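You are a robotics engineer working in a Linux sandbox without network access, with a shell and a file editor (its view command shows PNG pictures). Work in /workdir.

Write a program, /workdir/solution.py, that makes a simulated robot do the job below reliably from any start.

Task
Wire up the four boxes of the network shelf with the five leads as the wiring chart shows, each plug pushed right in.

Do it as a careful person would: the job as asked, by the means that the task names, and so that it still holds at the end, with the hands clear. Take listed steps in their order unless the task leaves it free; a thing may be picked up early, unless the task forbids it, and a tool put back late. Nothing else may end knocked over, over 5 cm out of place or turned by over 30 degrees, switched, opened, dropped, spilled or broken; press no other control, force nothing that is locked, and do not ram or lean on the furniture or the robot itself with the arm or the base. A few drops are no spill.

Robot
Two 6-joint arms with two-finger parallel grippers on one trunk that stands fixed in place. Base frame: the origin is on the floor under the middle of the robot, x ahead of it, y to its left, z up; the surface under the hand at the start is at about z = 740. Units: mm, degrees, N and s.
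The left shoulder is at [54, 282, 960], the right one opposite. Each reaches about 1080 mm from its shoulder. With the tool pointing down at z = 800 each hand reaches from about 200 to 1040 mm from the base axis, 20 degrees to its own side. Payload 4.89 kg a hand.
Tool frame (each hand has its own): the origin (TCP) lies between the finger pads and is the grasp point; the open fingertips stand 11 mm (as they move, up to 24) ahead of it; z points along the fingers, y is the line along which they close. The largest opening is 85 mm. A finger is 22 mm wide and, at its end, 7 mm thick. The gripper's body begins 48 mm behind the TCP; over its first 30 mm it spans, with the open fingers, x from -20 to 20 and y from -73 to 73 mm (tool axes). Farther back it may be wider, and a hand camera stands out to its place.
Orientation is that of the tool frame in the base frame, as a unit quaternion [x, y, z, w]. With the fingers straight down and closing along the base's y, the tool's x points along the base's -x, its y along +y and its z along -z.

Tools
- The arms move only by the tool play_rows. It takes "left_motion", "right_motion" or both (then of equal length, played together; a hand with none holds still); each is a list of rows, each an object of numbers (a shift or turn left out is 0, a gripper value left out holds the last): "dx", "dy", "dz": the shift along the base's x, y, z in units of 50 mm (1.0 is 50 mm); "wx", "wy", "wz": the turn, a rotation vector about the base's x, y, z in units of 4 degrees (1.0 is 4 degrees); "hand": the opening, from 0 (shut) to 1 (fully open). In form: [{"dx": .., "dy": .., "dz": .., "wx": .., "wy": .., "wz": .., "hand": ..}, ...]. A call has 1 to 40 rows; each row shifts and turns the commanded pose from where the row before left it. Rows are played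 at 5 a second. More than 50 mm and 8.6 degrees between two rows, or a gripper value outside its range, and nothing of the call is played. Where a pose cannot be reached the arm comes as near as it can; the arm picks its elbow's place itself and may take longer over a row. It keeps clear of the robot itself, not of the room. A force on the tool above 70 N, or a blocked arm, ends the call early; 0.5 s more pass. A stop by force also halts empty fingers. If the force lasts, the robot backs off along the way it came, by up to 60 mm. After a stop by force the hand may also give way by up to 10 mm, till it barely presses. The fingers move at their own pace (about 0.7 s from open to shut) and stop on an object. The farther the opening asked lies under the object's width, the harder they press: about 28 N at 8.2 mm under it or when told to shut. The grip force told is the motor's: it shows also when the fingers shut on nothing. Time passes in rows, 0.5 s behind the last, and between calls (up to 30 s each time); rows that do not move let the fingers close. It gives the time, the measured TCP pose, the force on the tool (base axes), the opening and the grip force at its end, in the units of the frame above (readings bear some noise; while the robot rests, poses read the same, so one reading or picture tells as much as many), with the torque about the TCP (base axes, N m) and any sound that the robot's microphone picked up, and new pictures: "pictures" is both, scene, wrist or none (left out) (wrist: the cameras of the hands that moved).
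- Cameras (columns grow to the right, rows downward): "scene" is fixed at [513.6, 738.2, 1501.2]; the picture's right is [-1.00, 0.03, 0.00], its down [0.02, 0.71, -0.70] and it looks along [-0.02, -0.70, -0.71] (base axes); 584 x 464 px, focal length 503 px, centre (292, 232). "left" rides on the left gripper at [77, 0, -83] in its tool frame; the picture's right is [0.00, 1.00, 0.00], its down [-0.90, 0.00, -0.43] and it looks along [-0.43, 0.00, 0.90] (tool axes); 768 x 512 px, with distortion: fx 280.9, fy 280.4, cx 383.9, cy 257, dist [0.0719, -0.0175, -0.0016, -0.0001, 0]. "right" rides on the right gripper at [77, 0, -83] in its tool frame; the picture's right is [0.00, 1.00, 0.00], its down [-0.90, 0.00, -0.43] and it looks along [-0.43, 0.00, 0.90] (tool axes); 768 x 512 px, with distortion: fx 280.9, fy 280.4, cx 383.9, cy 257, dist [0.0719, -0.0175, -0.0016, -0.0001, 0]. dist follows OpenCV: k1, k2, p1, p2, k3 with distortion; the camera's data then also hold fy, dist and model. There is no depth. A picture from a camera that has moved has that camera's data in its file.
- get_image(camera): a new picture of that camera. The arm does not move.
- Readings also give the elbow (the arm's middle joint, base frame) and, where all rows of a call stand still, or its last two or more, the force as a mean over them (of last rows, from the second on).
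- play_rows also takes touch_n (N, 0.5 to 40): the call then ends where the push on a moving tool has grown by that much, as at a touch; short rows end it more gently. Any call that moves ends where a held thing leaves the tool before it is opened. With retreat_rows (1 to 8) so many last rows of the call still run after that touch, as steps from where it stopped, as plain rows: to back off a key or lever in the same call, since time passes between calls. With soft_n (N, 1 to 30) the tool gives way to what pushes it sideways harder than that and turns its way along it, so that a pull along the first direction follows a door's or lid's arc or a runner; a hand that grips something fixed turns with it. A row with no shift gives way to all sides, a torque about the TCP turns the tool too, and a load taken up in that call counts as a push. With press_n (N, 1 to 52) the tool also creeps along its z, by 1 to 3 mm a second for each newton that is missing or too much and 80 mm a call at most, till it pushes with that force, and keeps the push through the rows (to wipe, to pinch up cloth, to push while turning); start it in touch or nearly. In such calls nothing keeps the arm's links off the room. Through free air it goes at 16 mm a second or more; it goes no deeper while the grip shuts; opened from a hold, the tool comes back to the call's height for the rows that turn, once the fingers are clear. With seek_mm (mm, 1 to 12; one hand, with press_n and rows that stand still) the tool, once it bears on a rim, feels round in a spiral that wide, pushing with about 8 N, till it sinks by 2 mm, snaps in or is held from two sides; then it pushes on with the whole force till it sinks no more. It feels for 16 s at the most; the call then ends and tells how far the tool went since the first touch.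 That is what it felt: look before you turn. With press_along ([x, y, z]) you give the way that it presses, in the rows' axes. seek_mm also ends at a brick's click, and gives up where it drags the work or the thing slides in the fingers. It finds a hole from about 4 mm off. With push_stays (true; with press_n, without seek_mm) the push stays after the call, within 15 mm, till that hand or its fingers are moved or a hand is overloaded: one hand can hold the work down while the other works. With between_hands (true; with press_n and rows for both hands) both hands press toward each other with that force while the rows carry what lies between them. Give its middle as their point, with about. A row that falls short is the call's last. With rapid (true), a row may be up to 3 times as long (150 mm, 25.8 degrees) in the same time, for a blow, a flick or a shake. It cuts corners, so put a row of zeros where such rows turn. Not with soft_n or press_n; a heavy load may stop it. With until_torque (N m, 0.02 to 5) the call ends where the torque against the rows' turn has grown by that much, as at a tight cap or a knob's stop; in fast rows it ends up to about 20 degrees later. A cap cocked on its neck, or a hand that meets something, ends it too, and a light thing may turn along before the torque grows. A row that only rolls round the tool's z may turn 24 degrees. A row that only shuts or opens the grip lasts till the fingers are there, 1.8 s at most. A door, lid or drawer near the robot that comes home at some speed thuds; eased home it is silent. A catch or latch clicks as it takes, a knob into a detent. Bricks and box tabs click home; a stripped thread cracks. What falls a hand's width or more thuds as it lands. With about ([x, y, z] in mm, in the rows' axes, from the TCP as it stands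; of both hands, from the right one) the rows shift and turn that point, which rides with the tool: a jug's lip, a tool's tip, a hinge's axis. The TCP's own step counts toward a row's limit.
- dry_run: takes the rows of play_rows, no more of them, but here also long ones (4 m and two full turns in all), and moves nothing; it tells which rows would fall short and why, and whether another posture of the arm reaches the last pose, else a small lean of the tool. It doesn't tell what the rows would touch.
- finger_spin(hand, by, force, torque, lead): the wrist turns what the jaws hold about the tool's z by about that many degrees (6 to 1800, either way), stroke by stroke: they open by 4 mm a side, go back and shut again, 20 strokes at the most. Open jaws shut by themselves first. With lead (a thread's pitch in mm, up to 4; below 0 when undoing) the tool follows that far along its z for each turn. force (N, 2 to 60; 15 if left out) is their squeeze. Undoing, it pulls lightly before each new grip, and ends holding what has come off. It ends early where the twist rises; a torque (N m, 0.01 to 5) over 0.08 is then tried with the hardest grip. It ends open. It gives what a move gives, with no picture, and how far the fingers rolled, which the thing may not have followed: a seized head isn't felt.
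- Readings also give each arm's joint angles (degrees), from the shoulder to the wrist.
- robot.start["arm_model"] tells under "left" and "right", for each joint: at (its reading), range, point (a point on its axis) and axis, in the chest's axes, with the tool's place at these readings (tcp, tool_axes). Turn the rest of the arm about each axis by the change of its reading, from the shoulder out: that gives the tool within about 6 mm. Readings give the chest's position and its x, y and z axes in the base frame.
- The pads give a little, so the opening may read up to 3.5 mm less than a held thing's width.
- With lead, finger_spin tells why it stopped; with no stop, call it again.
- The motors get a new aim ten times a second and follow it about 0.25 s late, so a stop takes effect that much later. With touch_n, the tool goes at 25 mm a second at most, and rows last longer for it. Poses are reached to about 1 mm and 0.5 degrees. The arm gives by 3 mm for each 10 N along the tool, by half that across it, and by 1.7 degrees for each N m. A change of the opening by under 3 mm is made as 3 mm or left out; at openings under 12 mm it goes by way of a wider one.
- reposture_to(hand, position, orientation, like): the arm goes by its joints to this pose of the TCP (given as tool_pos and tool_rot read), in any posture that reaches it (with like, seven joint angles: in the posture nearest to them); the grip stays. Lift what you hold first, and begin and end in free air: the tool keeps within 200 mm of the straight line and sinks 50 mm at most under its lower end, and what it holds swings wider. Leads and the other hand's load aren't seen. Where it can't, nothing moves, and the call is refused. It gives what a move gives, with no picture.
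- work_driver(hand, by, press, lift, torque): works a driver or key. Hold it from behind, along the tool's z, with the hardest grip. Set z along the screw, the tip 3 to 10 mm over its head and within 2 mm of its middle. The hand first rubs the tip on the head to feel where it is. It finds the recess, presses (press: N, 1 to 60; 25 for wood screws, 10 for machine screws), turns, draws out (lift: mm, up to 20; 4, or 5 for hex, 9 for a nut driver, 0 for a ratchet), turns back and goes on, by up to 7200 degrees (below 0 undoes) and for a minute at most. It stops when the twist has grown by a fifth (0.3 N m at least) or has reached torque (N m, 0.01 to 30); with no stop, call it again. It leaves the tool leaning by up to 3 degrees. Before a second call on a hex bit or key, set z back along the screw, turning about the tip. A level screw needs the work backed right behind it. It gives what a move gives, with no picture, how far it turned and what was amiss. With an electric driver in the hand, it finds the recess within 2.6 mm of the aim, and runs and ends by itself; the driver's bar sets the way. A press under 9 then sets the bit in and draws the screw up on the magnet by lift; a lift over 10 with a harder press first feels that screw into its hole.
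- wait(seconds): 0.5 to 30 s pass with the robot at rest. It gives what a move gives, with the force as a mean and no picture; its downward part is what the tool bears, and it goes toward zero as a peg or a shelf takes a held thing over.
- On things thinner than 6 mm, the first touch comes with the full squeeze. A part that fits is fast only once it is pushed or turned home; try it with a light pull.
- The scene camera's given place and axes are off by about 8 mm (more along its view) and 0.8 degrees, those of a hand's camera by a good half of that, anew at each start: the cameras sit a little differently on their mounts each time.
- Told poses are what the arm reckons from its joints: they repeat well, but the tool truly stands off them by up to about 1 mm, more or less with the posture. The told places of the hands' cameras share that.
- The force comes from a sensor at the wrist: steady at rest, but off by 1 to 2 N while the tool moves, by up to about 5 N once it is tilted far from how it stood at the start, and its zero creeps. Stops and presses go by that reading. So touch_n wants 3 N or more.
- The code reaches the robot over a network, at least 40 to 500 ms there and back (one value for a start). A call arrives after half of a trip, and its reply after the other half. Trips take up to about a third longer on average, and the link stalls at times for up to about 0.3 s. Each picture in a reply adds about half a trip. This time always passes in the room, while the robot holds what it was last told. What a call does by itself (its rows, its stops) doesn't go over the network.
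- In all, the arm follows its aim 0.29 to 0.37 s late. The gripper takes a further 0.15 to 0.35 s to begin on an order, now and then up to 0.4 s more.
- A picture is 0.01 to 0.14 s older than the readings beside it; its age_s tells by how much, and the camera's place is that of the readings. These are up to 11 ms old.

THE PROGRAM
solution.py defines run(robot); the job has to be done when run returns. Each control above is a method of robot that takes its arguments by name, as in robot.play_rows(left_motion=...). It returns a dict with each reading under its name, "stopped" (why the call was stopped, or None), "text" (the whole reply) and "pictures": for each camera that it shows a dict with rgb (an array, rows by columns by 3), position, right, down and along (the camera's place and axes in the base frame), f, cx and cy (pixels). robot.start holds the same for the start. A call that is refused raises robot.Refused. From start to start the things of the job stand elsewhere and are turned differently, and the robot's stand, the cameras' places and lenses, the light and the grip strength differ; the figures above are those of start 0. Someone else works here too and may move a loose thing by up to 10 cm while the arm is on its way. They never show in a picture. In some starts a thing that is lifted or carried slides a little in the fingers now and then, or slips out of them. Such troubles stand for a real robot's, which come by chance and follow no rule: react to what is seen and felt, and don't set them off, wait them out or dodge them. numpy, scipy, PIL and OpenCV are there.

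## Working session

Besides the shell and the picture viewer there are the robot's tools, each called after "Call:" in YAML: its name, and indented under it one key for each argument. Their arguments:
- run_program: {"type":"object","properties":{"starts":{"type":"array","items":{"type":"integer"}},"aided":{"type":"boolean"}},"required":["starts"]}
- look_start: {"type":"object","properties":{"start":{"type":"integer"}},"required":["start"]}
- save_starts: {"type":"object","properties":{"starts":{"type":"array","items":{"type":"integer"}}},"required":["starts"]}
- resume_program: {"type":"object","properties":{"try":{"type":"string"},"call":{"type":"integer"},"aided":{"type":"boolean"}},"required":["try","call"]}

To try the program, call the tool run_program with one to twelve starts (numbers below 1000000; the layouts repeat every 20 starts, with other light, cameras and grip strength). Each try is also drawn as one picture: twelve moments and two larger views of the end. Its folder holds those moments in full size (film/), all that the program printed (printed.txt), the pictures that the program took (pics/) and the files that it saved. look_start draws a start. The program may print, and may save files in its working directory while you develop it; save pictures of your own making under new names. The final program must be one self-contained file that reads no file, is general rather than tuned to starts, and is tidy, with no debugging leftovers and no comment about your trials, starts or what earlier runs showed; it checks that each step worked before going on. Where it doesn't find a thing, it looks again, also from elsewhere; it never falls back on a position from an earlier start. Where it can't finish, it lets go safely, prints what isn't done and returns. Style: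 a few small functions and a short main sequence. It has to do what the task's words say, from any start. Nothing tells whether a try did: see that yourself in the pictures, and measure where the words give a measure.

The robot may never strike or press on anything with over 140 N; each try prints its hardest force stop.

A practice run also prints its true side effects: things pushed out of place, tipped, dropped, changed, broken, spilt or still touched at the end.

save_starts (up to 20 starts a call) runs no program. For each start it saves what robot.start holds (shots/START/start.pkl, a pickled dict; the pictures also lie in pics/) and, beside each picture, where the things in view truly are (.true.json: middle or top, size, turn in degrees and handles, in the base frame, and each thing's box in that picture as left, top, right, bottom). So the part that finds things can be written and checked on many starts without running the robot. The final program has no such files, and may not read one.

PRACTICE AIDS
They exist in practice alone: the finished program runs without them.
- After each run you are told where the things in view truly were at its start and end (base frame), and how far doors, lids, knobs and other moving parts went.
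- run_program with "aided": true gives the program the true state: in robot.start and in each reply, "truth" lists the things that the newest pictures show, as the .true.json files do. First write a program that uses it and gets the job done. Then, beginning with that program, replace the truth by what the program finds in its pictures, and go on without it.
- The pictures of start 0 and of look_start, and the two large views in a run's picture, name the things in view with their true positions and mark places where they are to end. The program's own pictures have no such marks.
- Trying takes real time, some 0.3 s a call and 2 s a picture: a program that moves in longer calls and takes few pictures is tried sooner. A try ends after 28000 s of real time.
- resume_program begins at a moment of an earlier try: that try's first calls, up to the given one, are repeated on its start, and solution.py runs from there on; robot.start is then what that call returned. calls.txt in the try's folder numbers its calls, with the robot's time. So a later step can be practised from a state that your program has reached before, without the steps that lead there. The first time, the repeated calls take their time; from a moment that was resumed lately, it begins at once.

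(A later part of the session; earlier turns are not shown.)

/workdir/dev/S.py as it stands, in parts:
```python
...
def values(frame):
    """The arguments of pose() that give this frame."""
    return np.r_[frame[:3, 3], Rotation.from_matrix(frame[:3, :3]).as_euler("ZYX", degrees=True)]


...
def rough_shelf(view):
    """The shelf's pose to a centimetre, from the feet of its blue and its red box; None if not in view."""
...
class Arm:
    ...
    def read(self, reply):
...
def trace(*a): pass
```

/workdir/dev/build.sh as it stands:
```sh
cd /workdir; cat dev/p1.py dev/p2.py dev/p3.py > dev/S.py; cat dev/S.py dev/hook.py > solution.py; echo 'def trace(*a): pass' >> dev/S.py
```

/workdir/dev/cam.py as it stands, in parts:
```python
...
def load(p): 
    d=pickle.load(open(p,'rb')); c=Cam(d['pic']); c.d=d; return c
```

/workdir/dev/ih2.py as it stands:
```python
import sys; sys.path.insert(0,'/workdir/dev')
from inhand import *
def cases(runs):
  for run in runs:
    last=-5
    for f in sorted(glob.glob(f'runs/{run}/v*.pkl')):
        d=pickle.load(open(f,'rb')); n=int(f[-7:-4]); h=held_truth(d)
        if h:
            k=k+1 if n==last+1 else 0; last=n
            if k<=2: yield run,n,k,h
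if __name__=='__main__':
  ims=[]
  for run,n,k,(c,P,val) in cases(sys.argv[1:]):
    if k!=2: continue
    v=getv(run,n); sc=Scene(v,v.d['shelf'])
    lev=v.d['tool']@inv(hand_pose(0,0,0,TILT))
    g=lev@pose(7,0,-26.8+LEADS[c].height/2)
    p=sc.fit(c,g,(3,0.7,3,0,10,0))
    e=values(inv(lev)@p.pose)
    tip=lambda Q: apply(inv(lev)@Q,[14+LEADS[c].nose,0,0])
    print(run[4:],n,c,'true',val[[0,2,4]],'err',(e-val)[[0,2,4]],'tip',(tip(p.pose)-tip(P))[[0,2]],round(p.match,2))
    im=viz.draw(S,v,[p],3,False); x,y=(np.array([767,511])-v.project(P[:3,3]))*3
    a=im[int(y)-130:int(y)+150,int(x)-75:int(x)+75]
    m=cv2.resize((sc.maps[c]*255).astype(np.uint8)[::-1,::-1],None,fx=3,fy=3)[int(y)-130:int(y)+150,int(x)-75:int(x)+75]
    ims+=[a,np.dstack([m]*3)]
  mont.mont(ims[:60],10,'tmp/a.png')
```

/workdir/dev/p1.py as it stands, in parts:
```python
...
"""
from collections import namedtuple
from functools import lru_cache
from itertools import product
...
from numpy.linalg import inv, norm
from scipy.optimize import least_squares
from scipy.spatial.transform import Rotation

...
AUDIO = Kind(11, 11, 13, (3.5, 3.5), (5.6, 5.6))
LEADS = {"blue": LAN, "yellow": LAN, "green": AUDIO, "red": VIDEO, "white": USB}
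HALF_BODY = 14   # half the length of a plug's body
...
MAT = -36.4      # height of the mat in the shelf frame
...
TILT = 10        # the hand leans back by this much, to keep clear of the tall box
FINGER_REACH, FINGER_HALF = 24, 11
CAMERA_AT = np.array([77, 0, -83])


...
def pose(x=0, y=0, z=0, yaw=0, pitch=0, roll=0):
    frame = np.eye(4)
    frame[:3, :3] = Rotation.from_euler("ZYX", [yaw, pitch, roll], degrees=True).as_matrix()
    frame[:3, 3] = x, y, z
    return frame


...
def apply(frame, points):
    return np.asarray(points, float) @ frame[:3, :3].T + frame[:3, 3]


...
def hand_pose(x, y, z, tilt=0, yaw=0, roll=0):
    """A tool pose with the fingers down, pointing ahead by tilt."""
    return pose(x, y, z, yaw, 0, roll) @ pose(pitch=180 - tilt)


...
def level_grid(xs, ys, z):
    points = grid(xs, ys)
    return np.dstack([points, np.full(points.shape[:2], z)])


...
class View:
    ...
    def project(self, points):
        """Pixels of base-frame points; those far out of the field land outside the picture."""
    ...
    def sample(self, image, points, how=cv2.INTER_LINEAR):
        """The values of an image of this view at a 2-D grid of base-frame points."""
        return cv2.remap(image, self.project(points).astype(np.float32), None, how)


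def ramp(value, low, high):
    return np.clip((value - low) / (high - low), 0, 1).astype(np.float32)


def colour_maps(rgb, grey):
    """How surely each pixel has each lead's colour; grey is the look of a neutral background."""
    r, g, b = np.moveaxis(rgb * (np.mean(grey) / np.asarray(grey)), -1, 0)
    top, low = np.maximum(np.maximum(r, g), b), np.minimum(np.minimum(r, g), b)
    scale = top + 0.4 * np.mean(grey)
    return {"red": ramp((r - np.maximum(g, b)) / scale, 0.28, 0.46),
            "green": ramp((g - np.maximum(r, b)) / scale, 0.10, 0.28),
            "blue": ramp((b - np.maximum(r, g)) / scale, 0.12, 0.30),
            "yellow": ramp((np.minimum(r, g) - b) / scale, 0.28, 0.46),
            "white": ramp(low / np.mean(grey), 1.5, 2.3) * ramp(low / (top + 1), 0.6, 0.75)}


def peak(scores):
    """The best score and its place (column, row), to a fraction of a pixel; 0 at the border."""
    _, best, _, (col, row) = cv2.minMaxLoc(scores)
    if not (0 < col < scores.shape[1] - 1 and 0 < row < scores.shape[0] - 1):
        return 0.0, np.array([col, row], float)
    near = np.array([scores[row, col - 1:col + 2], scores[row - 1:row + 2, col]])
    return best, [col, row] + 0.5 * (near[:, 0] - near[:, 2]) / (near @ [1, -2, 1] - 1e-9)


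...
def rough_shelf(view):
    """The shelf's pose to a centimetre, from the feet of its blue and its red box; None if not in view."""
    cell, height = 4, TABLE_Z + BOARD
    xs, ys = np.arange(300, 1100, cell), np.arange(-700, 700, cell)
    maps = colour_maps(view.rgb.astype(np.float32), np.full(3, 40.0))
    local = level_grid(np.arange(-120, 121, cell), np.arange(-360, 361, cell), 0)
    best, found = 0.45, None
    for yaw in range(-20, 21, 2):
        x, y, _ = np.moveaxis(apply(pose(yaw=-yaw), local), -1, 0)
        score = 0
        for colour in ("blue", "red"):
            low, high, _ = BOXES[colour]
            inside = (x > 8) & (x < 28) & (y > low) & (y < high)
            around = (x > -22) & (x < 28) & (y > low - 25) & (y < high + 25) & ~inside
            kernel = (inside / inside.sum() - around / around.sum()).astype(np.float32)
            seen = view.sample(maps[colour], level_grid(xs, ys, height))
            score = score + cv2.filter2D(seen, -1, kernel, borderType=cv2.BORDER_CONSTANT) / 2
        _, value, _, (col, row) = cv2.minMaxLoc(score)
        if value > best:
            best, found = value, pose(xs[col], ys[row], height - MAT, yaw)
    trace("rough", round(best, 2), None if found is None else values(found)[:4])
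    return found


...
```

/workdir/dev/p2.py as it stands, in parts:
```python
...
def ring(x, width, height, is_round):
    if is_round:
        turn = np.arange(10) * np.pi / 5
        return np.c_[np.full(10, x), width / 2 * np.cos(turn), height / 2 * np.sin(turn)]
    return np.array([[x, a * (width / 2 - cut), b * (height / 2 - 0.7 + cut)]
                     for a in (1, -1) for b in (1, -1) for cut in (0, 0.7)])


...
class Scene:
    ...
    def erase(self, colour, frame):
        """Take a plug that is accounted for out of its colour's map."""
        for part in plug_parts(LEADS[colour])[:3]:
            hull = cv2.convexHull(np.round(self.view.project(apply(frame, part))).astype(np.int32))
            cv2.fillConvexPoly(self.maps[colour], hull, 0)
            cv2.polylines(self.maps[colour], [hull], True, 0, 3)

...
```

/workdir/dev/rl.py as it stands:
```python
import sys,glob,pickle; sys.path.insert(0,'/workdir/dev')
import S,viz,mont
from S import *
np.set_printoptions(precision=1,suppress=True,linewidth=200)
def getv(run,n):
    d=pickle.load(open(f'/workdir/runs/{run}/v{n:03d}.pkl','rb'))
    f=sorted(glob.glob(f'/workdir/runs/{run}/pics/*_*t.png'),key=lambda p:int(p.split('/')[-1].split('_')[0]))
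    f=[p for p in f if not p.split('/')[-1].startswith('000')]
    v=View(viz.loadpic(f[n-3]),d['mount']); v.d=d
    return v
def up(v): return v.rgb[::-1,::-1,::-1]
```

```bash
cd /workdir; cat dev/p3.py; cat dev/hook.py
```

```text
# ---------------------------------------------------------------- the arms

class Arm:
    """One arm, with what its own camera has measured: its mount and the shelf's pose."""

    def __init__(self, robot, side):
        self.robot, self.side = robot, side
        self.sign = 1 if side == "left" else -1
        self.mount, self.shelf, self.calibrated = np.zeros(6), None, False
        self.read(robot.start)

    def read(self, reply):
        self.tool = np.eye(4)
        self.tool[:3, :3] = Rotation.from_quat(reply[self.side + "_tool_rot"]).as_matrix()
        self.tool[:3, 3] = reply[self.side + "_tool_pos"]
        self.force = np.array(reply[self.side + "_wrist_force"], float)
        self.opening = reply[self.side + "_opening"]
        self.stopped = reply.get("stopped")
        self.snapped = "snap" in str(reply.get("heard", ""))

    def play(self, rows, **options):
        self.read(self.robot.play_rows(**{self.side + "_motion": rows}, **options))

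    def move(self, target, opening=None, speed=200, guard=None):
        """Go straight to a tool pose; guard is the growth in force that stops it. True if it got there."""
        shift = target[:3, 3] - self.tool[:3, 3]
        turn = Rotation.from_matrix(target[:3, :3] @ self.tool[:3, :3].T).as_rotvec(degrees=True)
        count = int(np.ceil(max(norm(shift) * 5 / speed, norm(turn) / 7.5, 1)))
        row = dict(zip(("dx", "dy", "dz", "wx", "wy", "wz"), (np.r_[shift / 50, turn / 4] / count).tolist()))
        if opening is not None:
            row["hand"] = opening / 85
        rows = [row] * count + [{"dx": 0.0}]
        for first in range(0, len(rows), 40):
            self.play(rows[first:first + 40], **({"touch_n": guard} if guard else {}))
            if self.stopped:
                return False
        return norm(target[:3, 3] - self.tool[:3, 3]) < 5

    def travel(self, target, opening=None):
        """Go to a tool pose with an empty hand, over the top of everything on the table."""
        safe = TABLE_Z + 150
        if norm(target[:2, 3] - self.tool[:2, 3]) > 10:
            if self.tool[2, 3] < safe - 5:
                self.move(shifted(self.tool, z=safe - self.tool[2, 3]))
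            if target[2, 3] < safe:
                self.move(shifted(target, z=safe - target[2, 3]), opening)
        return self.move(target, opening)

    def grip(self, opening):
        self.play([{"hand": opening / 85}])

    def look(self):
        return View(self.robot.get_image(camera=self.side)["pictures"][self.side], self.mount)

    def park(self):
        self.travel(hand_pose(430, self.sign * 480, TABLE_Z + 300), 85)


# ---------------------------------------------------------------- looking round

def find_shelf(arm):
    """Look over the table, from one place after another, till the shelf shows; then look from above."""
    for x, y, tilt in ((350, 40, 30), (450, 200, 30), (300, -40, 15), (450, -40, 40)):
        arm.travel(eye_pose(x, arm.sign * y, TABLE_Z + 330, tilt), 85)
        shelf = rough_shelf(arm.look())
        if shelf is not None:
            arm.travel(shelf @ eye_pose(-175, 0, 250, 5))
            closer = rough_shelf(arm.look())
            if closer is not None and norm((closer - shelf)[:3, 3]) < 130:
                return closer
    raise GiveUp("the shelf was not found")


def calibrate(arm, shelf):
    """Measure the shelf and the camera's mount together, from views with the hand turned many ways."""
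    for middle in (110, 60, 0, 140):
        middle *= arm.sign
        arm.travel(shelf @ eye_pose(-165, middle, 95, 40), 85)
        views = [arm.look()]
        shelf = search_row(views[0], shelf)
        if len(find_sockets(views[0], shelf, 4)) >= 3:
            for x, y, z, tilt, yaw, roll in ((-150, 60, 85, 38, -30, 0), (-150, 0, 95, 35, 0, 25), (-150, -60, 85, 38, 30, 0),
                                             (-150, 0, 95, 35, 0, -25), (-135, 0, 100, 8, 0, 0)):
                arm.move(shelf @ eye_pose(x, middle + y, z, tilt, yaw, roll))
                views.append(arm.look())
            fitted, mount, counts = fit_shelf([view.picture for view in views], shelf, arm.mount,
                                              [30, 30, 30, 10, 5, 5, 5, 0.5, 0.5, 0.5])
            trace("calibrate", arm.side, values(fitted)[:4], mount, counts)
            if sorted(counts)[1] >= 3 and abs(mount[:3]).max() < 20:
                arm.shelf, arm.mount, arm.calibrated = fitted, mount, True
                return
        trace("CALIBRATION AGAIN")
        shelf = find_shelf(arm)
    raise GiveUp("the sockets could not be measured")


def track(arm, view):
    """Follow the shelf, which creeps when it is pushed. False if its sockets do not show as expected."""
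    shelf, _, (count,) = fit_shelf([view.picture], arm.shelf, arm.mount, [5, 5, 0.01, 0.4] + [0.001] * 6)
    trace("  track", values(inv(arm.shelf) @ shelf)[:4].round(2).tolist(), count)
    if count >= 2:
        arm.shelf = shelf
    return count >= 2


def find_wiring(arm, shelf):
    """Read the chart that stands behind the boxes: the colour of lead for each socket that gets one."""
    for x, y, z, tilt in ((-10, 60, 210, 58), (-100, 60, 230, 58), (-50, -60, 220, 55), (-50, 180, 220, 55),
                          (30, 40, 240, 48), (-180, 0, 260, 55)):
        arm.travel(shelf @ eye_pose(x, y, z, tilt), 85)
        wiring = read_chart(arm.look())
        if wiring:
            return wiring
    raise GiveUp("the wiring chart could not be read")


def seat(shelf, socket, short=0):
    """The pose of a plug in its socket, or short of that by so much."""
    return shelf @ pose(-HALF_BODY - short, socket.y)


def survey(arm, wiring, plugged):
    """All the plugs that lie on the mat, with their poses in the shelf frame."""
    arm.travel(arm.shelf @ eye_pose(-165, 30 * arm.sign, 250))
    scene = Scene(arm.look(), arm.shelf)
    for socket in plugged:
        scene.erase(wiring[socket], seat(arm.shelf, socket))
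    plugs = []
    for colour in LEADS:
        wanted = 2 - sum(wiring[socket] == colour for socket in plugged)
        if wanted:
            plugs += [p._replace(pose=inv(arm.shelf) @ p.pose) for p in scene.loose_plugs(colour)[:wanted]]
    trace("survey", *[f"{p.colour} {values(p.pose)[[0, 1, 3, 5]].round()} {p.match:.2f};" for p in plugs])
    return plugs


def choose(plugs, sockets):
    """The plug and socket to begin with, such that in the whole rest of the job the cords get least in the way.

    sockets gives the colour for each socket that is still to be filled.
    """
    across = [plug.pose[1, 3] for plug in plugs]

    def trouble(i, socket, lying):
        twins = [across[k] for k in lying if plugs[k].colour == plugs[i].colour]
        cord = socket.y + sum(np.clip((y - socket.y) / 10, -12, 12) for y in twins)
        covered = sum(np.exp(-((across[k] - cord) / 25) ** 2) for k in lying)
        covered += 0.3 * sum((across[k] - socket.y) * (across[k] - y) < 0 for k in lying for y in twins)
        # Carried across the lead's other plug while that is loose, the cord would turn it over.
        crossed = any((y - across[i]) * (y - socket.y) < 0 for y in twins)
        return covered + 2 * crossed + abs(socket.y - across[i]) * (1 + len(twins)) / 2000

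    @lru_cache(None)
    def best(lying, free):
        options = [(trouble(i, s, lying - {i}) + best(lying - {i}, free - {s})[0], i, s)
                   for i in lying for s in free if sockets[s] == plugs[i].colour]
        return min(options, key=lambda option: option[0], default=(0, None, None))

    _, i, socket = best(frozenset(range(len(plugs))), frozenset(sockets))
    return plugs[i], socket


# ---------------------------------------------------------------- handling a plug

def grasp_pose(plug_pose, mat_z):
    """The tool pose that takes a lying plug by its body, with the fingertips just clear of the mat."""
    x, y, z, yaw = values(plug_pose)[:4]
    tilt = np.radians(TILT)
    height = mat_z + 1.3 + FINGER_REACH * np.cos(tilt) + FINGER_HALF * np.sin(tilt)
    return pose(x, y, height, yaw) @ hand_pose(-3.5 - (height - z) * np.tan(tilt), 0, 0, TILT)


def pick(arm, plug, plugged, wiring):
    """Look at a plug from close by and grip it. Gives its pose in the tool frame, or None."""
    kind, mat_z = LEADS[plug.colour], arm.shelf[2, 3] + MAT
    grasp = grasp_pose(arm.shelf @ plug.pose, mat_z)
    arm.travel(shifted(grasp, z=45), kind.width + 14)
    scene = Scene(arm.look(), arm.shelf)
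    x, y = plug.pose[:2, 3].round()
    seen = scene.loose_plugs(plug.colour, np.arange(x - 25, x + 25), np.arange(y - 25, y + 25))
    if not seen:
        trace("  not seen from close by")
        return None
    plug = seen[0]
    trace("  close", values(inv(arm.shelf) @ plug.pose), round(plug.match, 2))
    grasp = grasp_pose(plug.pose, mat_z)
    arm.move(shifted(grasp, z=20))
    arm.move(grasp, speed=25, guard=4)
    arm.grip(0)
    trace("  grip", arm.opening, arm.stopped, (arm.tool - grasp)[:3, 3])
    if abs(arm.opening - kind.width) > 1.1:
        let_go(arm, kind)
        return None
    held = inv(arm.tool) @ plug.pose
    ahead = held[:3, 0] * [1, 0, 1] / norm(held[:3, 0] * [1, 0, 1])
    held[:3, :3] = np.c_[ahead, [0, 1, 0], np.cross(ahead, [0, 1, 0])]
    held[1, 3] = 0
    return held


def let_go(arm, kind):
    arm.grip(kind.width + 9)
    arm.move(shifted(arm.tool, z=50), speed=100)


def push_in(arm, socket, held):
    """Push the held plug into its socket, feeling round if it meets the rim. True once it has snapped home."""
    home, nose = seat(arm.shelf, socket), socket.kind.nose

    def aim(short, y, z):
        return home @ pose(-short, y, z) @ inv(held)

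    def push(y, z, force):
        """Push with up to this force and ease off again. Gives whether it snapped, and the gap that is left."""
        arm.move(aim(-force / 2.6 - 1, y, z), speed=10, guard=force)
        snapped = arm.snapped
        trace("  push", force, values(inv(home) @ arm.tool @ held), arm.force, arm.opening, "SNAP" if snapped else "")
        if arm.force @ home[:3, 0] < -4:
            arm.move(arm.tool @ pose(*(arm.force @ home[:3, 0] / 3 * home[:3, 0] @ arm.tool[:3, :3])))
        return snapped or arm.snapped, -(inv(home) @ arm.tool @ held)[0, 3]

    for y, z in ((0, 0), (0, -2), (0, 2), (1.3, 0), (-1.3, 0), (0, -4), (0, 4)):
        arm.move(aim(nose + 5, y, z), speed=25)
        for force, deep_enough in ((12, 8.5), (20, 5), (28, 0)):
            snapped, gap = push(y, z, force)
            if snapped:
                return True
            if gap > deep_enough:
                break
        arm.look()
    return False


def connect(arm, plug, socket, plugged, wiring):
    """Take a plug to its socket and push it in. True once it has snapped home."""
    kind = socket.kind
    arm.travel(arm.shelf @ eye_pose(-150, socket.y, 95, 40), 85)
    track(arm, arm.look())
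    held = pick(arm, plug, plugged, wiring)
    if held is None:
        return False
    arm.look()
    arm.move(shifted(arm.tool, z=55), speed=80)
    arm.look()
    arm.move(shifted(seat(arm.shelf, socket, 50), z=22) @ inv(held), speed=100)
    trace("  carried", arm.opening, arm.stopped, arm.force)
    arm.move(seat(arm.shelf, socket, kind.nose + 15) @ inv(held), speed=60)
    view = arm.look()
    if abs(arm.opening - kind.width) > 1.5:
        trace("  LOST", arm.opening)
        arm.move(shifted(arm.tool, z=50), speed=100)
        return False
    keep = arm.shelf
    track(arm, view)
    arm.shelf = keep
    snapped = push_in(arm, socket, held)
    if not snapped:
        trace("  FAILED")
        arm.move(seat(arm.shelf, socket, 60) @ inv(held), speed=60)
        arm.move(shifted(seat(arm.shelf, socket, 60), z=MAT + kind.height / 2 + 1) @ inv(held), speed=25, guard=4)
    let_go(arm, kind)
    return snapped


def run(robot):
    left, right = Arm(robot, "left"), Arm(robot, "right")
    right.park()
    arm, plugged = left, set()
    shelf = find_shelf(arm)
    wiring = find_wiring(arm, shelf)
    calibrate(arm, shelf)
    for _ in range(16):
        if len(plugged) == len(wiring):
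            break
        plugs = survey(arm, wiring, plugged)
        if not plugs:
            continue
        plug, socket = choose(plugs, {s: c for s, c in wiring.items() if s not in plugged})
        best = left if apply(arm.shelf, [0, (socket.y + plug.pose[1, 3]) / 2, 0])[1] > 0 else right
        if best is not arm:
            arm.park()
            if not best.calibrated:
                calibrate(best, arm.shelf)
            arm = best
        trace("JOB", arm.side, plug.colour, round(plug.pose[1, 3]), socket.name)
        if connect(arm, plug, socket, plugged, wiring):
            plugged.add(socket)
    survey(arm, wiring, plugged)
    for y in (180, -30, -240):
        if (arm.shelf[1, 3] + y) * arm.sign < -120:
            arm.park()
            arm = left if arm is right else right
        arm.travel(arm.shelf @ eye_pose(-25, y, 185))
        arm.look()
    arm.park()
    print("plugged", len(plugged))


_LOG = open("log.txt", "w")
np.set_printoptions(precision=1, suppress=True, linewidth=250)
_STATE = {"n": 0, "t": 0, "pic": 2}
def trace(*a):
    print(f"[{_STATE['n']} {_STATE['t']:.0f}s p{_STATE['pic']}]", *a, file=_LOG, flush=True)
_run = run
class _Spy:
    def __init__(self, robot):
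        self._r, self.start, self.Refused = robot, robot.start, robot.Refused
    def __getattr__(self, name):
        def call(**kw):
            import pickle
            r = getattr(self._r, name)(**kw)
            _STATE["n"] += 1; _STATE["t"] = r.get("time_s", _STATE["t"])
            if r.get("stopped") and "touch_n" not in kw: trace("   STOP", r["stopped"][:150])
            if r.get("heard") and r["heard"] != "snap": trace("   HEARD", r["heard"])
            if name == "get_image": _STATE["truth"] = r.get("truth")
            return r
        return call
_look = Arm.look
def _spy_look(self):
    import pickle
    v = _look(self); _STATE["pic"] += 1
    pickle.dump(dict(side=self.side, tool=self.tool, mount=self.mount, shelf=self.shelf, opening=self.opening, call=_STATE["n"], truth=_STATE.get("truth")), open(f"v{_STATE['pic']:03d}.pkl", "wb"))
    return v
Arm.look = _spy_look
def run(robot):
    _run(_Spy(robot))
```

```bash
cd /workdir; cat tmp/e2.py; echo ------; cat tmp/e3.py; echo -----; cat dev/summ.py; echo ----; cat dev/mkcases.py; echo; cat dev/inhand.py
```

```text
import sys; sys.path.insert(0,'/workdir/dev')
from rl import *
C=pickle.load(open('tmp/cases.pkl','rb'))
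def excess(rgb,colour):
    r,g,b=np.moveaxis(rgb.astype(np.float32),-1,0)
    return {"red": r-np.maximum(g,b),"green": g-np.maximum(r,b),"blue": b-np.maximum(r,g),"yellow": np.minimum(r,g)-b,"white": np.minimum(np.minimum(r,g),b)}[colour]
def refit(view,colour,frame,leeway):
    kind=LEADS[colour]; w,h=kind.width/2,kind.height/2
    ex=cv2.GaussianBlur(excess(view.rgb,colour),(0,0),0.6); top=cv2.GaussianBlur(view.rgb.max(2).astype(np.float32),(0,0),0.6)
    sat=np.log(ex+20) if colour=='white' else ex/(top+25)
    if kind==AUDIO:
        a=np.radians(np.arange(-30,31,10)); front=np.c_[0*a+14,w*np.sin(a),w*np.cos(a)]
        a=np.radians(np.r_[-75:-49:5,50:76:5]); rear=np.c_[0*a-14,w*np.sin(a),-w*np.cos(a)]
    else:
        y=np.linspace(-w+1,w-1,11); front=np.c_[0*y+13.7,y,0*y+h-.2]
        y=np.linspace(4.3,w-1,5); y=np.r_[y,-y]; rear=np.c_[0*y-13.7,y,0*y-h+.2]
    # shifts along x
    d=np.arange(-14,14.01,.1)
    out=[]
    for pts,im,sg in ((front,ex,-1),(rear,sat,1)):
        P=pts[None]+d[:,None,None]*[1,0,0]
        prof=view.sample(im,apply(frame,P),cv2.INTER_CUBIC).mean(1)
        g=sg*np.gradient(cv2.GaussianBlur(prof[:,None],(0,0),sigmaX=.01,sigmaY=4)[:,0])
        g=np.maximum(g,0)*np.exp(-(d/14)**2)
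        out.append(d[np.argmax(g)])
    rows=lambda F,o=(0,0): np.array([view.project(apply(F,p+[s,0,0]))[:,1].mean() for p,s in zip((front,rear),o)])
    seen=rows(frame,out)
    piv=lambda c: frame@pose(c[0]-3.5,0,c[1],0,c[2])@pose(3.5)
    c=least_squares(lambda c: np.r_[(rows(piv(c))-seen)/0.4,c/leeway],np.zeros(3)).x
    return piv(c),out
if __name__=='__main__':
  R={}
  for run,n,k,c,P,val,v in C:
    lev=v.d['tool']@inv(hand_pose(0,0,0,TILT))
    z0=val[2] if k==0 or abs(val[2]+26.8-LEADS[c].height/2)>1.5 else -27.2+LEADS[c].height/2
    g=lev@pose(7,0,z0)
    F,o=refit(v,c,g,np.array([3,1,8]))
    e=values(inv(lev)@F)
    R.setdefault((c,k),[]).append((e-val)[[0,2,4]])
    if abs(e[4]-val[4])>3 or abs(val[4])>2: print(run[4:],n,k,c,val[[0,2,4]],e[[0,2,4]],np.array(o))
  for key in sorted(R): a=np.array(R[key]); print(key,np.median(a,0),np.percentile(abs(a-np.median(a,0)),80,axis=0))
------
import sys; sys.path.insert(0,'/workdir/tmp')
from e2 import *
def step(view,image,frame,points,reach):
    d=np.arange(-reach,reach+.01,.1)
    prof=view.sample(image,apply(frame,points[None]+d[:,None,None]*[1,0,0]),cv2.INTER_CUBIC).mean(1)
    g=np.gradient(gaussian_filter1d(prof,4,mode='nearest'))*np.exp(-(d/reach)**2)
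    return view.project(apply(frame,points+[d[np.argmax(g)],0,0]))[:,1].mean()
from scipy.ndimage import gaussian_filter1d
def refit(view,colour,frame,leeway,tip=True):
    kind=LEADS[colour]; w,h=kind.width/2,kind.height/2
    ex=excess(view.rgb,colour); top=view.rgb.max(2).astype(np.float32)
    sat=np.log(ex+20) if colour=='white' else ex/(top+25)
    def rim(x,ys,side):
        return np.c_[0*ys+x,ys,side*(np.sqrt(w*w-ys*ys) if kind==AUDIO else 0*ys+h)]
    L=13.8
    front=rim(L,np.linspace(-1,1,11)*(2.5 if kind==AUDIO else w-1),1)
    ys=np.linspace(4.2,max(w-1,5.2),5); rear=rim(-L,np.r_[ys,-ys],-1)
    ys=np.linspace(-.3,.3,7)*kind.nose_size[0]; nose=np.c_[0*ys+14+kind.nose-(.7 if kind==AUDIO else 0),ys,0*ys+kind.nose_size[1]/2-(.5 if kind==AUDIO else 0)]
    E=[front,rear]; seen=[step(view,-ex,frame,front,14),step(view,sat,frame,rear,14)]
    rows=lambda F: np.array([view.project(apply(F,p))[:,1].mean() for p in E])
    piv=lambda c: frame@pose(c[0]-3.5,0,c[1],0,c[2])@pose(3.5)
    fit=lambda: piv(least_squares(lambda c: np.r_[(rows(piv(c))-seen)/0.4,c/leeway],np.zeros(3)).x)
    F=fit()
    if tip:
        E.append(nose); seen.append(step(view,-view.rgb.min(2).astype(np.float32),F,nose,2.6)); F=fit()
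    return F,rows(F)-seen
if __name__=='__main__':
 for tip in (0,1):
  R={}
  for run,n,k,c,P,val,v in C:
    if k==0: continue
    lev=v.d['tool']@inv(hand_pose(0,0,0,TILT))
    z0=val[2] if abs(val[2]+26.8-LEADS[c].height/2)>1.5 and val[4]==0 else -27.2+LEADS[c].height/2
    g=lev@pose(7,0,z0)
    F,o=refit(v,c,g,np.array([3,1,12]),tip)
    e=values(inv(lev)@F)
    R.setdefault((c,k),[]).append(np.r_[(e-val)[[0,2,4]],o[-1]])
    if abs(e[4]-val[4])>3 or abs(val[4])>2: print(run[4:],n,k,c,val[[0,2,4]],e[[0,2,4]],np.array(o))
  for key in sorted(R): a=np.array(R[key]); print(key,np.median(a,0),np.percentile(abs(a-np.median(a,0)),80,axis=0),abs(a[:,2]).max().round(1))
-----
import sys,re; sys.path.insert(0,'/workdir/dev')
from inhand import *
for run in sorted(sum([glob.glob(f'runs/{a}*') for a in sys.argv[1:]],[])):
    run=run[5:]; L=open(f'runs/{run}/log.txt').read().split('\n'); out=[]
    for l in L:
        b=l.split('] ',1)[-1].strip()
        if b.startswith('JOB'): w=b.split(); out.append(f' {w[2][0]}{w[3]}:')
        elif b.startswith('push'):
            m=re.match(r'push (\d+) \[\s*(\S+)',b); out[-1]+={'12':'a','20':'b','28':'c'}.get(m[1],'d')+('!' if 'SNAP' in b else f'{float(m[2]):.0f}')
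        elif b.startswith('grip'):
            z=float(b.rstrip(']').split()[-1])
            if abs(z)>1.5: out[-1]+=f'(z{z})'
        elif re.match('[A-Z]{4}|not seen',b): out.append(' <'+b[:60]+'>')
    print(run[4:],''.join(out))
    prev=None;last=-5
    for f in sorted(glob.glob(f'runs/{run}/v*.pkl')):
        d=pickle.load(open(f,'rb')); n=int(f[-7:-4]); h=held_truth(d)
        if h:
            v=h[2][[0,2,4]]
            if n==last+1:
                if max(abs(v-prev)/[1.7,1.7,2.5])>1: print('      slide',n,h[0],prev,v)
            elif abs(v[2])>2.5: print('      pitched',n,h[0],v)
            prev=v; last=n
----
import sys; sys.path.insert(0,'/workdir/dev')
from ih2 import *
runs=[r[5:] for a in sys.argv[1:] for r in sorted(glob.glob(f'runs/{a}*'))]
out=[]
for run,n,k,(c,P,val) in cases(runs):
    if k==1: continue
    v=getv(run,n); out.append((run,n,k,c,P,val,v))
pickle.dump(out,open('tmp/cases.pkl','wb')); print(len(out))

import sys; sys.path.insert(0,'/workdir/dev')
from rl import *
def true_plugs(d):
    out=[]
    for x in d['truth'] or []:
        if x['name'].endswith('plug'):
            c=x['name'].split()[0]; k=LEADS[c]
            out.append((c,np.array(x['centre']),x['yaw']+90,x['tilt']-90,(k.nose-11)/2))
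    return out
def held_truth(d):
    if d['opening']>23 or d['opening']<8: return None
    ps=true_plugs(d)
    if not ps: return None
    c,ctr,yaw,tilt,off=min(ps,key=lambda p:norm(p[1]-d['tool'][:3,3]))
    if norm(ctr-d['tool'][:3,3])>40 or abs(LEADS[c].width-d['opening'])>1.5: return None
    lev=d['tool']@inv(hand_pose(0,0,0,TILT))
    P=lev@pose(*apply(inv(lev),ctr),0,-tilt,0)@pose(-off)
    return c,P,values(inv(lev)@P)
if __name__=='__main__':
  for run in sys.argv[1:]:
    line='';last=-5
    for f in sorted(glob.glob(f'runs/{run}/v*.pkl')):
        d=pickle.load(open(f,'rb')); n=int(f[-7:-4]); h=held_truth(d)
        if h:
            if n!=last+1: line+=f'\n{run} {n} {h[0]:6s}'
            line+=f' | {h[2][0]:4.1f} {h[2][2]:5.1f} {h[2][4]:3.0f}'; last=n
    print(line)
```

```bash
cd /workdir; cat dev/rl.py; cat tmp/m.py; ls runs | tail -9; sed -n 1,40p runs/009_start2/log.txt | cut -c1-230; grep -h ' grip' runs/009*/log.txt | awk '{print $5}' | sort -n | uniq -c | awk '{printf "%s:%s ", $2,$1}'
```

```text
import sys,glob,pickle; sys.path.insert(0,'/workdir/dev')
import S,viz,mont
from S import *
np.set_printoptions(precision=1,suppress=True,linewidth=200)
def getv(run,n):
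    d=pickle.load(open(f'/workdir/runs/{run}/v{n:03d}.pkl','rb'))
    f=sorted(glob.glob(f'/workdir/runs/{run}/pics/*_*t.png'),key=lambda p:int(p.split('/')[-1].split('_')[0]))
    f=[p for p in f if not p.split('/')[-1].startswith('000')]
    v=View(viz.loadpic(f[n-3]),d['mount']); v.d=d
    return v
def up(v): return v.rgb[::-1,::-1,::-1]
import sys; sys.path.insert(0,'/workdir/dev')
from rl import *
# usage: m.py cols scale run:n,n,n ...
cols=int(sys.argv[1]); sc=float(sys.argv[2]); ims=[]
for a in sys.argv[3:]:
    run,ns=a.split(':')
    for n in ns.split(','):
        crop=n.endswith('c'); n=int(n.rstrip('c'))
        im=np.ascontiguousarray(up(getv(run,n)))
        if crop: im=cv2.resize(im[120:376,192:576],None,fx=2,fy=2,interpolation=cv2.INTER_CUBIC)
        im=cv2.resize(im,None,fx=sc,fy=sc,interpolation=cv2.INTER_AREA)
        cv2.putText(im,f'{run[4:]} {n}',(5,15),0,.5,(0,255,255)); ims.append(im)
mont.mont(ims,cols,'tmp/a.png')
008_start4
009_start10
009_start12
009_start13
009_start2
009_start6
009_start7
009_start8
009_start9
[3 4s p3] rough 0.7 [732.  -16.  784.4   0. ]
[5 7s p4] rough 0.64 [720.  -24.  784.4   0. ]
[20 26s p11] calibrate left [717.1 -17.5 783.7  -0.7] [ 0.2 -1.6  2.   0.1  0.  -0.4] [10, 7, 8, 5, 13, 7]
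[23 29s p12] survey blue [-64. 177.   2.   0.] 0.93; blue [-64. 105.   1.   0.] 0.92; yellow [-64. 318.   3.   0.] 0.91; yellow [-64. 246.   3.   0.] 0.90; green [-63.  36.   0.   0.] 0.84; green [-63. -36.   0.   0.] 0.83; red [ 
[37 53s p18] calibrate right [718.6 -17.9 784.5  -0.7] [-1.7  0.2 -0.9  0.4  0.1  0.1] [11, 9, 13, 11, 9, 7]
[37 53s p18] JOB right green -36 MINI PC AUDIO
[41 58s p19]   track [0.14, 0.12, 0.0, 0.0] 11
[45 62s p20]   close [-62.4 -35.9 -30.9   0.4   0.    0. ] 0.92
[48 67s p20]   grip 10.8 None [ 0.2  0.  -0.2]
[52 70s p22]   carried 10.8 None [ 0.4 -1.   0.3]
[54 72s p23]   track [0.15, -0.04, -0.0, -0.05] 7
[56 76s p23]   push 12 [-3.   0.  -0.4 -0.3  0.6 -0. ] [ 0.2 -0.2  0.1] 10.8 
[57 78s p23]   push 20 [ 1.7  0.2 -0.4 -0.   0.5 -0.2] [-18.5  -1.3   1.7] 10.8 SNAP
[63 85s p24] survey blue [-64. 177.   2.   0.] 0.95; blue [-64. 105.   2.   0.] 0.92; yellow [-64. 245.   3.   0.] 0.69; yellow [-64. 318.   3.   0.] 0.69; green [-63.  39.  -3.   0.] 0.86; red [ -64. -316.   -0.    0.] 0.95; red 
[63 85s p24] JOB right red -316 DESK SWITCH VIDEO B
[66 90s p25]   track [-0.45, -0.08, 0.0, 0.11] 6
[70 95s p26]   close [ -64.2 -315.6  -30.9    0.     0.     0. ] 0.94
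[73 99s p26]   grip 20.0 None [ 0.9 -0.5 -0.2]
[77 103s p28]   carried 20.0 None [ 0.1 -1.   0.4]
[79 104s p29]   track [0.05, 0.19, 0.0, -0.06] 4
[81 108s p29]   push 12 [-4.6 -0.1 -0.4  0.2  0.4  0.1] [ 0.4  1.4 -0.1] 20.0 
[82 110s p29]   push 20 [ 3.4 -0.4 -0.4 -0.2  0.7 -0.2] [ 1.7  0.  -0.6] 20.0 SNAP
[87 116s p30] survey blue [-63. 178.   1.   0.] 0.94; blue [-63. 105.   2.   0.] 0.93; yellow [-63. 246.   3.   0.] 0.72; yellow [-63. 318.   3.   0.] 0.69; green [-62.  39.  -4.   0.] 0.86; red [ -63. -243.   -6.    0.] 0.95; whi
[87 116s p30] JOB right white -104 MINI PC USB
[90 122s p31]   track [2.26, -0.44, 0.0, 0.23] 8
[94 126s p32]   close [ -62.6 -103.   -31.9   -0.4    0.     0. ] 0.93
[97 131s p32]   grip 15.9 None [-0.2  0.1  0.2]
[101 134s p34]   carried 15.9 None [ 0.2 -1.2  0.5]
[103 136s p35]   track [-0.24, -0.13, -0.0, -0.02] 7
[105 140s p35]   push 12 [-0.5  0.2 -0.1 -0.1  0.7 -0.1] [-0.6 -0.8  0.8] 15.9 
[106 142s p35]   push 20 [ 4.2  0.4 -0.3 -0.2  0.7 -0.2] [-14.3  -1.3   1.9] 15.9 SNAP
[112 148s p36] survey blue [-64. 178.   1.   0.] 0.95; blue [-65. 106.   2.   0.] 0.93; yellow [-64. 247.   3.   0.] 0.74; yellow [-64. 318.   2.   0.] 0.72; green [-64.  39.  -4.   0.] 0.86; red [ -66. -242.   -6.    0.] 0.95; wh
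[112 148s p36] JOB right red -242 MINI PC VIDEO
[115 154s p37]   track [0.05, 0.08, 0.0, -0.0] 9
[119 158s p38]   close [ -65.9 -242.4  -30.9   -5.2    0.     0. ] 0.95
[122 163s p38]   grip 20.0 None [-0.3  0.3 -0.3]
[126 168s p40]   carried 20.0 None [ 0.5 -0.6 -0.2]
[128 170s p41]   track [0.11, -0.34, -0.0, -0.03] 7
[130 174s p41]   push 12 [-2.8  0.1 -0.2 -0.3  0.2 -0.3] [-0.1 -0.5 -0.5] 20.0 
[131 176s p41]   push 20 [ 1.2  0.2 -0.3  0.1  0.7  0.2] [-1.2  0.   0.5] 20.0 SNAP
10.8:10 10.9:6 14.7:4 14.8:8 14.9:1 15.1:8 15.2:11 15.9:2 16.0:10 16.1:4 19.9:2 20.0:10 20.1:4 
```

```bash
cd /workdir; cp -r dev dev_bak1; cp solution.py sol_009.py; cat > tmp/r1.py <<'EOF'
import sys,time,re; sys.path.insert(0,'/workdir/dev')
from rl import *
import S
for run in sorted(glob.glob('runs/009*')):
    run=run[5:]; out=[]
    for l in open(f'runs/{run}/log.txt'):
        if 'survey' in l:
            n=int(re.search(r'p(\d+)\]',l)[1]); v=getv(run,n); t=time.time(); r=S.rough_shelf(v)
            out.append('None' if r is None else '%d,%d,%d'%tuple(values(inv(v.d['shelf'])@r)[[0,1,3]]))
    print(run,' '.join(out),round(time.time()-t,2))
EOF
python tmp/r1.py
```

```text
009_start10 0,-7,-1 -1,-7,-1 1,7,1 1,7,0 0,7,0 0,27,0 4,31,0 -1,16,0 -2,16,0 6,24,0 5,24,0 0.35
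009_start12 2,-9,0 -2,2,0 -3,6,0 -3,6,0 -3,6,0 4,26,0 4,26,0 1,18,0 5,22,0 5,22,0 5,22,0 0.35
009_start13 0,-9,0 0,-9,0 3,5,0 2,6,-1 2,6,-1 6,25,0 6,25,0 0,18,0 0,15,0 0,18,-1 0,18,-1 0.31
009_start2 2,-6,-1 1,-2,-1 -2,5,0 -4,6,0 -4,6,0 -4,6,0 -3,6,0 0,18,0 0,17,0 0,18,0 4,22,0 0.3
009_start6 1,-7,0 -3,2,0 -3,6,0 -3,6,0 -3,7,0 4,34,0 3,34,0 4,20,0 4,20,0 4,20,0 3,20,0 0.35
009_start7 -6,2,0 -4,0,0 0,4,0 -5,9,0 -2,5,0 2,29,0 2,5,1 -4,18,0 0,22,1 -4,22,0 0,22,0 0.32
009_start8 -1,1,0 -1,-6,0 -2,6,0 -2,6,0 -2,6,0 4,34,0 0,26,0 0,17,0 0,17,0 0,17,0 4,-10,0 0.31
009_start9 2,-7,0 3,6,0 1,16,0 1,7,0 1,7,0 2,27,0 2,27,0 0,20,0 1,20,0 0,20,0 8,24,0 0.33
```

```bash
cd /workdir; grep -h ' track' runs/009*/log.txt | awk '{print $NF}' | sort -n | uniq -c | awk '{printf "%s:%s ", $2,$1}'; echo
python - <<'EOF'
import re
s=open('dev/p1.py').read()
s=s.replace('''from collections import namedtuple
''','''from collections import Counter, namedtuple
''').replace('''from scipy.optimize import least_squares
''','''from scipy.ndimage import gaussian_filter1d
from scipy.optimize import least_squares
''')
old=s[s.index('def colour_maps'):s.index('def peak')]
new='''def tints(rgb):
    """How much each pixel leans to each lead's colour."""
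    r, g, b = np.moveaxis(rgb.astype(np.float32), -1, 0)
    return {"red": r - np.maximum(g, b), "green": g - np.maximum(r, b), "blue": b - np.maximum(r, g),
            "yellow": np.minimum(r, g) - b, "white": np.minimum(np.minimum(r, g), b)}


def colour_maps(rgb, grey=(40, 40, 40)):
    """How surely each pixel has each lead's colour; grey is the look of a neutral background."""
    rgb = rgb / np.asarray(grey)
    tint, top = tints(rgb), rgb.max(-1)
    maps = {colour: ramp(tint[colour] / (top + 0.4), low, low + 0.18)
            for colour, low in (("red", 0.28), ("green", 0.10), ("blue", 0.12), ("yellow", 0.28))}
    return dict(maps, white=ramp(tint["white"], 1.5, 2.3) * ramp(tint["white"] / (top + 0.02), 0.6, 0.75))


'''
s=s.replace(old,new)
s=s.replace('colour_maps(view.rgb.astype(np.float32), np.full(3, 40.0))','colour_maps(view.rgb)')
s=s.replace('''    trace("rough", round(best, 2), None if found is None else values(found)[:4])
''','')
s=s.replace('''FINGER_REACH, FINGER_HALF = 24, 11
''','''FINGER_REACH, FINGER_HALF = 24, 11
PADS_AT = -3.5   # where the fingers take a plug, along its axis
''')
open('dev/p1.py','w').write(s)

s=open('dev/p2.py').read()
s=s.replace('''        turn = np.arange(10) * np.pi / 5
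        return np.c_[np.full(10, x),''','''        turn = np.arange(12) * np.pi / 6
        return np.c_[np.full(12, x),''')
s+='''
    def free_spot(self, plug):
        """A pose on the mat near this plug's (both in the shelf frame) where no lead is in the way."""
        self.erase(plug.colour, self.shelf @ plug.pose)
        points = level_grid(np.arange(-200, -19, 2), np.arange(-330, 331, 2), MAT + LEADS[plug.colour].height / 2)
        leads = self.view.sample(np.max(list(self.maps.values()), axis=0), apply(self.shelf, points))
        cost = cv2.blur(leads, (31, 21)) + norm(points - plug.pose[:3, 3], axis=2) / 500
        cost[abs(points[..., 0] + 105) > 45] = np.inf
        return pose(*points.reshape(-1, 3)[np.argmin(cost)])


def edge_row(view, image, frame, points, reach):
    """The picture row where an image rises most steeply, going along a plug's axis through these points."""
    shifts = np.arange(-reach, reach, 0.1)[:, None, None] * [1, 0, 0]
    profile = view.sample(image, apply(frame, points + shifts), cv2.INTER_CUBIC).mean(1)
    rise = gaussian_filter1d(profile, 4, order=1, mode="nearest") * np.exp(-(shifts[:, 0, 0] / reach) ** 2)
    return view.project(apply(frame, points + shifts[np.argmax(rise)]))[:, 1].mean()


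def fit_held(view, colour, frame):
    """Correct the pose of a plug that may have slid or pitched in the fingers, by its ends in the picture."""
    kind = LEADS[colour]
    half, across = kind.width / 2, np.linspace(-1, 1, 11)

    def on_body(x, ys, side):
        heights = np.sqrt(half ** 2 - ys ** 2) if kind == AUDIO else np.full(len(ys), kind.height / 2 - 0.3)
        return np.c_[np.full(len(ys), x), ys, side * heights]

    def moved(change):
        return frame @ pose(change[0] + PADS_AT, 0, change[1], 0, change[2]) @ pose(-PADS_AT)

    def fit(lines, rows):
        def misses(change):
            now = [view.project(apply(moved(change), line))[:, 1].mean() for line in lines]
            return np.r_[np.subtract(now, rows) / 0.4, change / [3, 1, 12]]
        return moved(least_squares(misses, np.zeros(3)).x)

    end, blunt = (HALF_BODY + 0.3, 0.6) if kind == AUDIO else (HALF_BODY - 0.2, 0)
    beside_sleeve = np.linspace(4.2, max(half - 1, 5.2), 5)
    front = on_body(end, across * (2.5 if kind == AUDIO else half - 1), 1)
    rear = on_body(-end, np.r_[beside_sleeve, -beside_sleeve], -1)
    tip = np.outer(across, [0, 0.3 * kind.nose_size[0], 0]) + [HALF_BODY + kind.nose - blunt, 0, kind.nose_size[1] / 2 - blunt]
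    tint = tints(view.rgb)
    shaded = np.log(tint[colour] + 20) if colour == "white" else tint[colour] / (view.rgb.max(2) + np.float32(25))
    rows = [edge_row(view, -tint[colour], frame, front, 14), edge_row(view, shaded, frame, rear, 14)]
    rows.append(edge_row(view, -tint["white"], fit([front, rear], rows), tip, 2.6))
    return fit([front, rear, tip], rows)
'''
open('dev/p2.py','w').write(s)
EOF
sh dev/build.sh; cat > tmp/e4.py <<'EOF'
import sys; sys.path.insert(0,'/workdir/dev')
from rl import *
C=pickle.load(open('tmp/cases.pkl','rb'))
R={}
for run,n,k,c,P,val,v in C:
    if k==0: continue
    lev=v.d['tool']@inv(hand_pose(0,0,0,TILT))
    z0=val[2] if abs(val[2]+26.8-LEADS[c].height/2)>1.5 and val[4]==0 else -27.2+LEADS[c].height/2
    F=fit_held(v,c,lev@pose(7,0,z0))
    e=values(inv(lev)@F); tip=[14+LEADS[c].nose,0,0]
    R.setdefault((c,k),[]).append(np.r_[(e-val)[[0,2,4]],(apply(F,tip)-apply(P,tip))[2]])
    if abs(e[4]-val[4])>3 or abs(val[4])>2: print(run[4:],n,k,c,val[[0,2,4]],e[[0,2,4]])
for key in sorted(R): a=np.array(R[key]); print(key,len(a),np.median(a,0),np.percentile(abs(a-np.median(a,0)),80,axis=0),abs(a[:,2]).max().round(1))
EOF
python dev/mkcases.py 00[4-9]; python tmp/e4.py
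```

```text
2:12 3:23 4:39 5:16 6:15 7:29 8:6 9:12 10:2 11:6 
start1 28 2 red [  6.5 -22.6  -5. ] [  5.6 -21.6  -3.8]
start1 58 2 yellow [ 10.1 -20.4  -5. ] [  8.  -20.5  -3.8]
start3 76 2 yellow [  5.5 -17.6 -13. ] [  7.2 -19.5 -14.3]
start3 87 2 yellow [  8.  -20.1  -4. ] [  8.7 -20.8  -4.1]
start4 82 2 yellow [  8.7 -20.6 -18. ] [  7.3 -20.4 -14.1]
start4 93 2 yellow [  8.1 -18.7  -5. ] [  7.4 -20.   -4.6]
start10 77 2 yellow [  8.4 -18.9   2. ] [  8.2 -20.6   2. ]
start13 77 2 yellow [  7.4 -21.1   2. ] [  6.3 -20.9   2.3]
start2 77 2 yellow [  8.8 -19.4   2. ] [  7.6 -20.5   1.1]
start6 78 2 yellow [  8.  -18.6   2. ] [  8.5 -20.4   1.1]
start7 77 2 yellow [  6.4 -20.5   2. ] [  7.1 -20.7   1.8]
start8 47 2 white [  5.6 -23.1  -5. ] [  4.8 -23.   -3.1]
start8 77 2 yellow [  7.3 -20.3   3. ] [  7.  -20.5   2.7]
start9 78 2 yellow [  6.4 -20.6   2. ] [  7.2 -20.8   2.2]
('blue', 2) 22 [-0.4 -0.5  0.6 -0.6] [1.  0.6 1.1 0.6] 2.7
('green', 2) 22 [ 0.5 -0.3 -1.4  0.3] [1.5 0.9 1.  1.1] 2.4
('red', 2) 22 [-0.1  0.4  0.1  0.4] [1.1 0.8 0.8 0.8] 1.2
('white', 2) 22 [ 0.6 -0.2  0.9 -0.6] [1.1 0.7 0.9 0.7] 1.9
('yellow', 2) 24 [-0.4 -0.2  0.2 -0.6] [1.  0.9 1.1 0.8] 3.9Traceback (most recent call last):
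  File "/workdir/dev/mkcases.py", line 5, in <module>
    for run,n,k,(c,P,val) in cases(runs):
                             ~~~~~^^^^^^
  File "/workdir/dev/ih2.py", line 7, in cases
    d=pickle.load(open(f,'rb')); n=int(f[-7:-4]); h=held_truth(d)
                                                    ~~~~~~~~~~^^^
  File "/workdir/dev/inhand.py", line 12, in held_truth
    ps=true_plugs(d)
  File "/workdir/dev/inhand.py", line 5, in true_plugs
    for x in d['truth'] or []:
             ~^^^^^^^^^
KeyError: 'truth'
```

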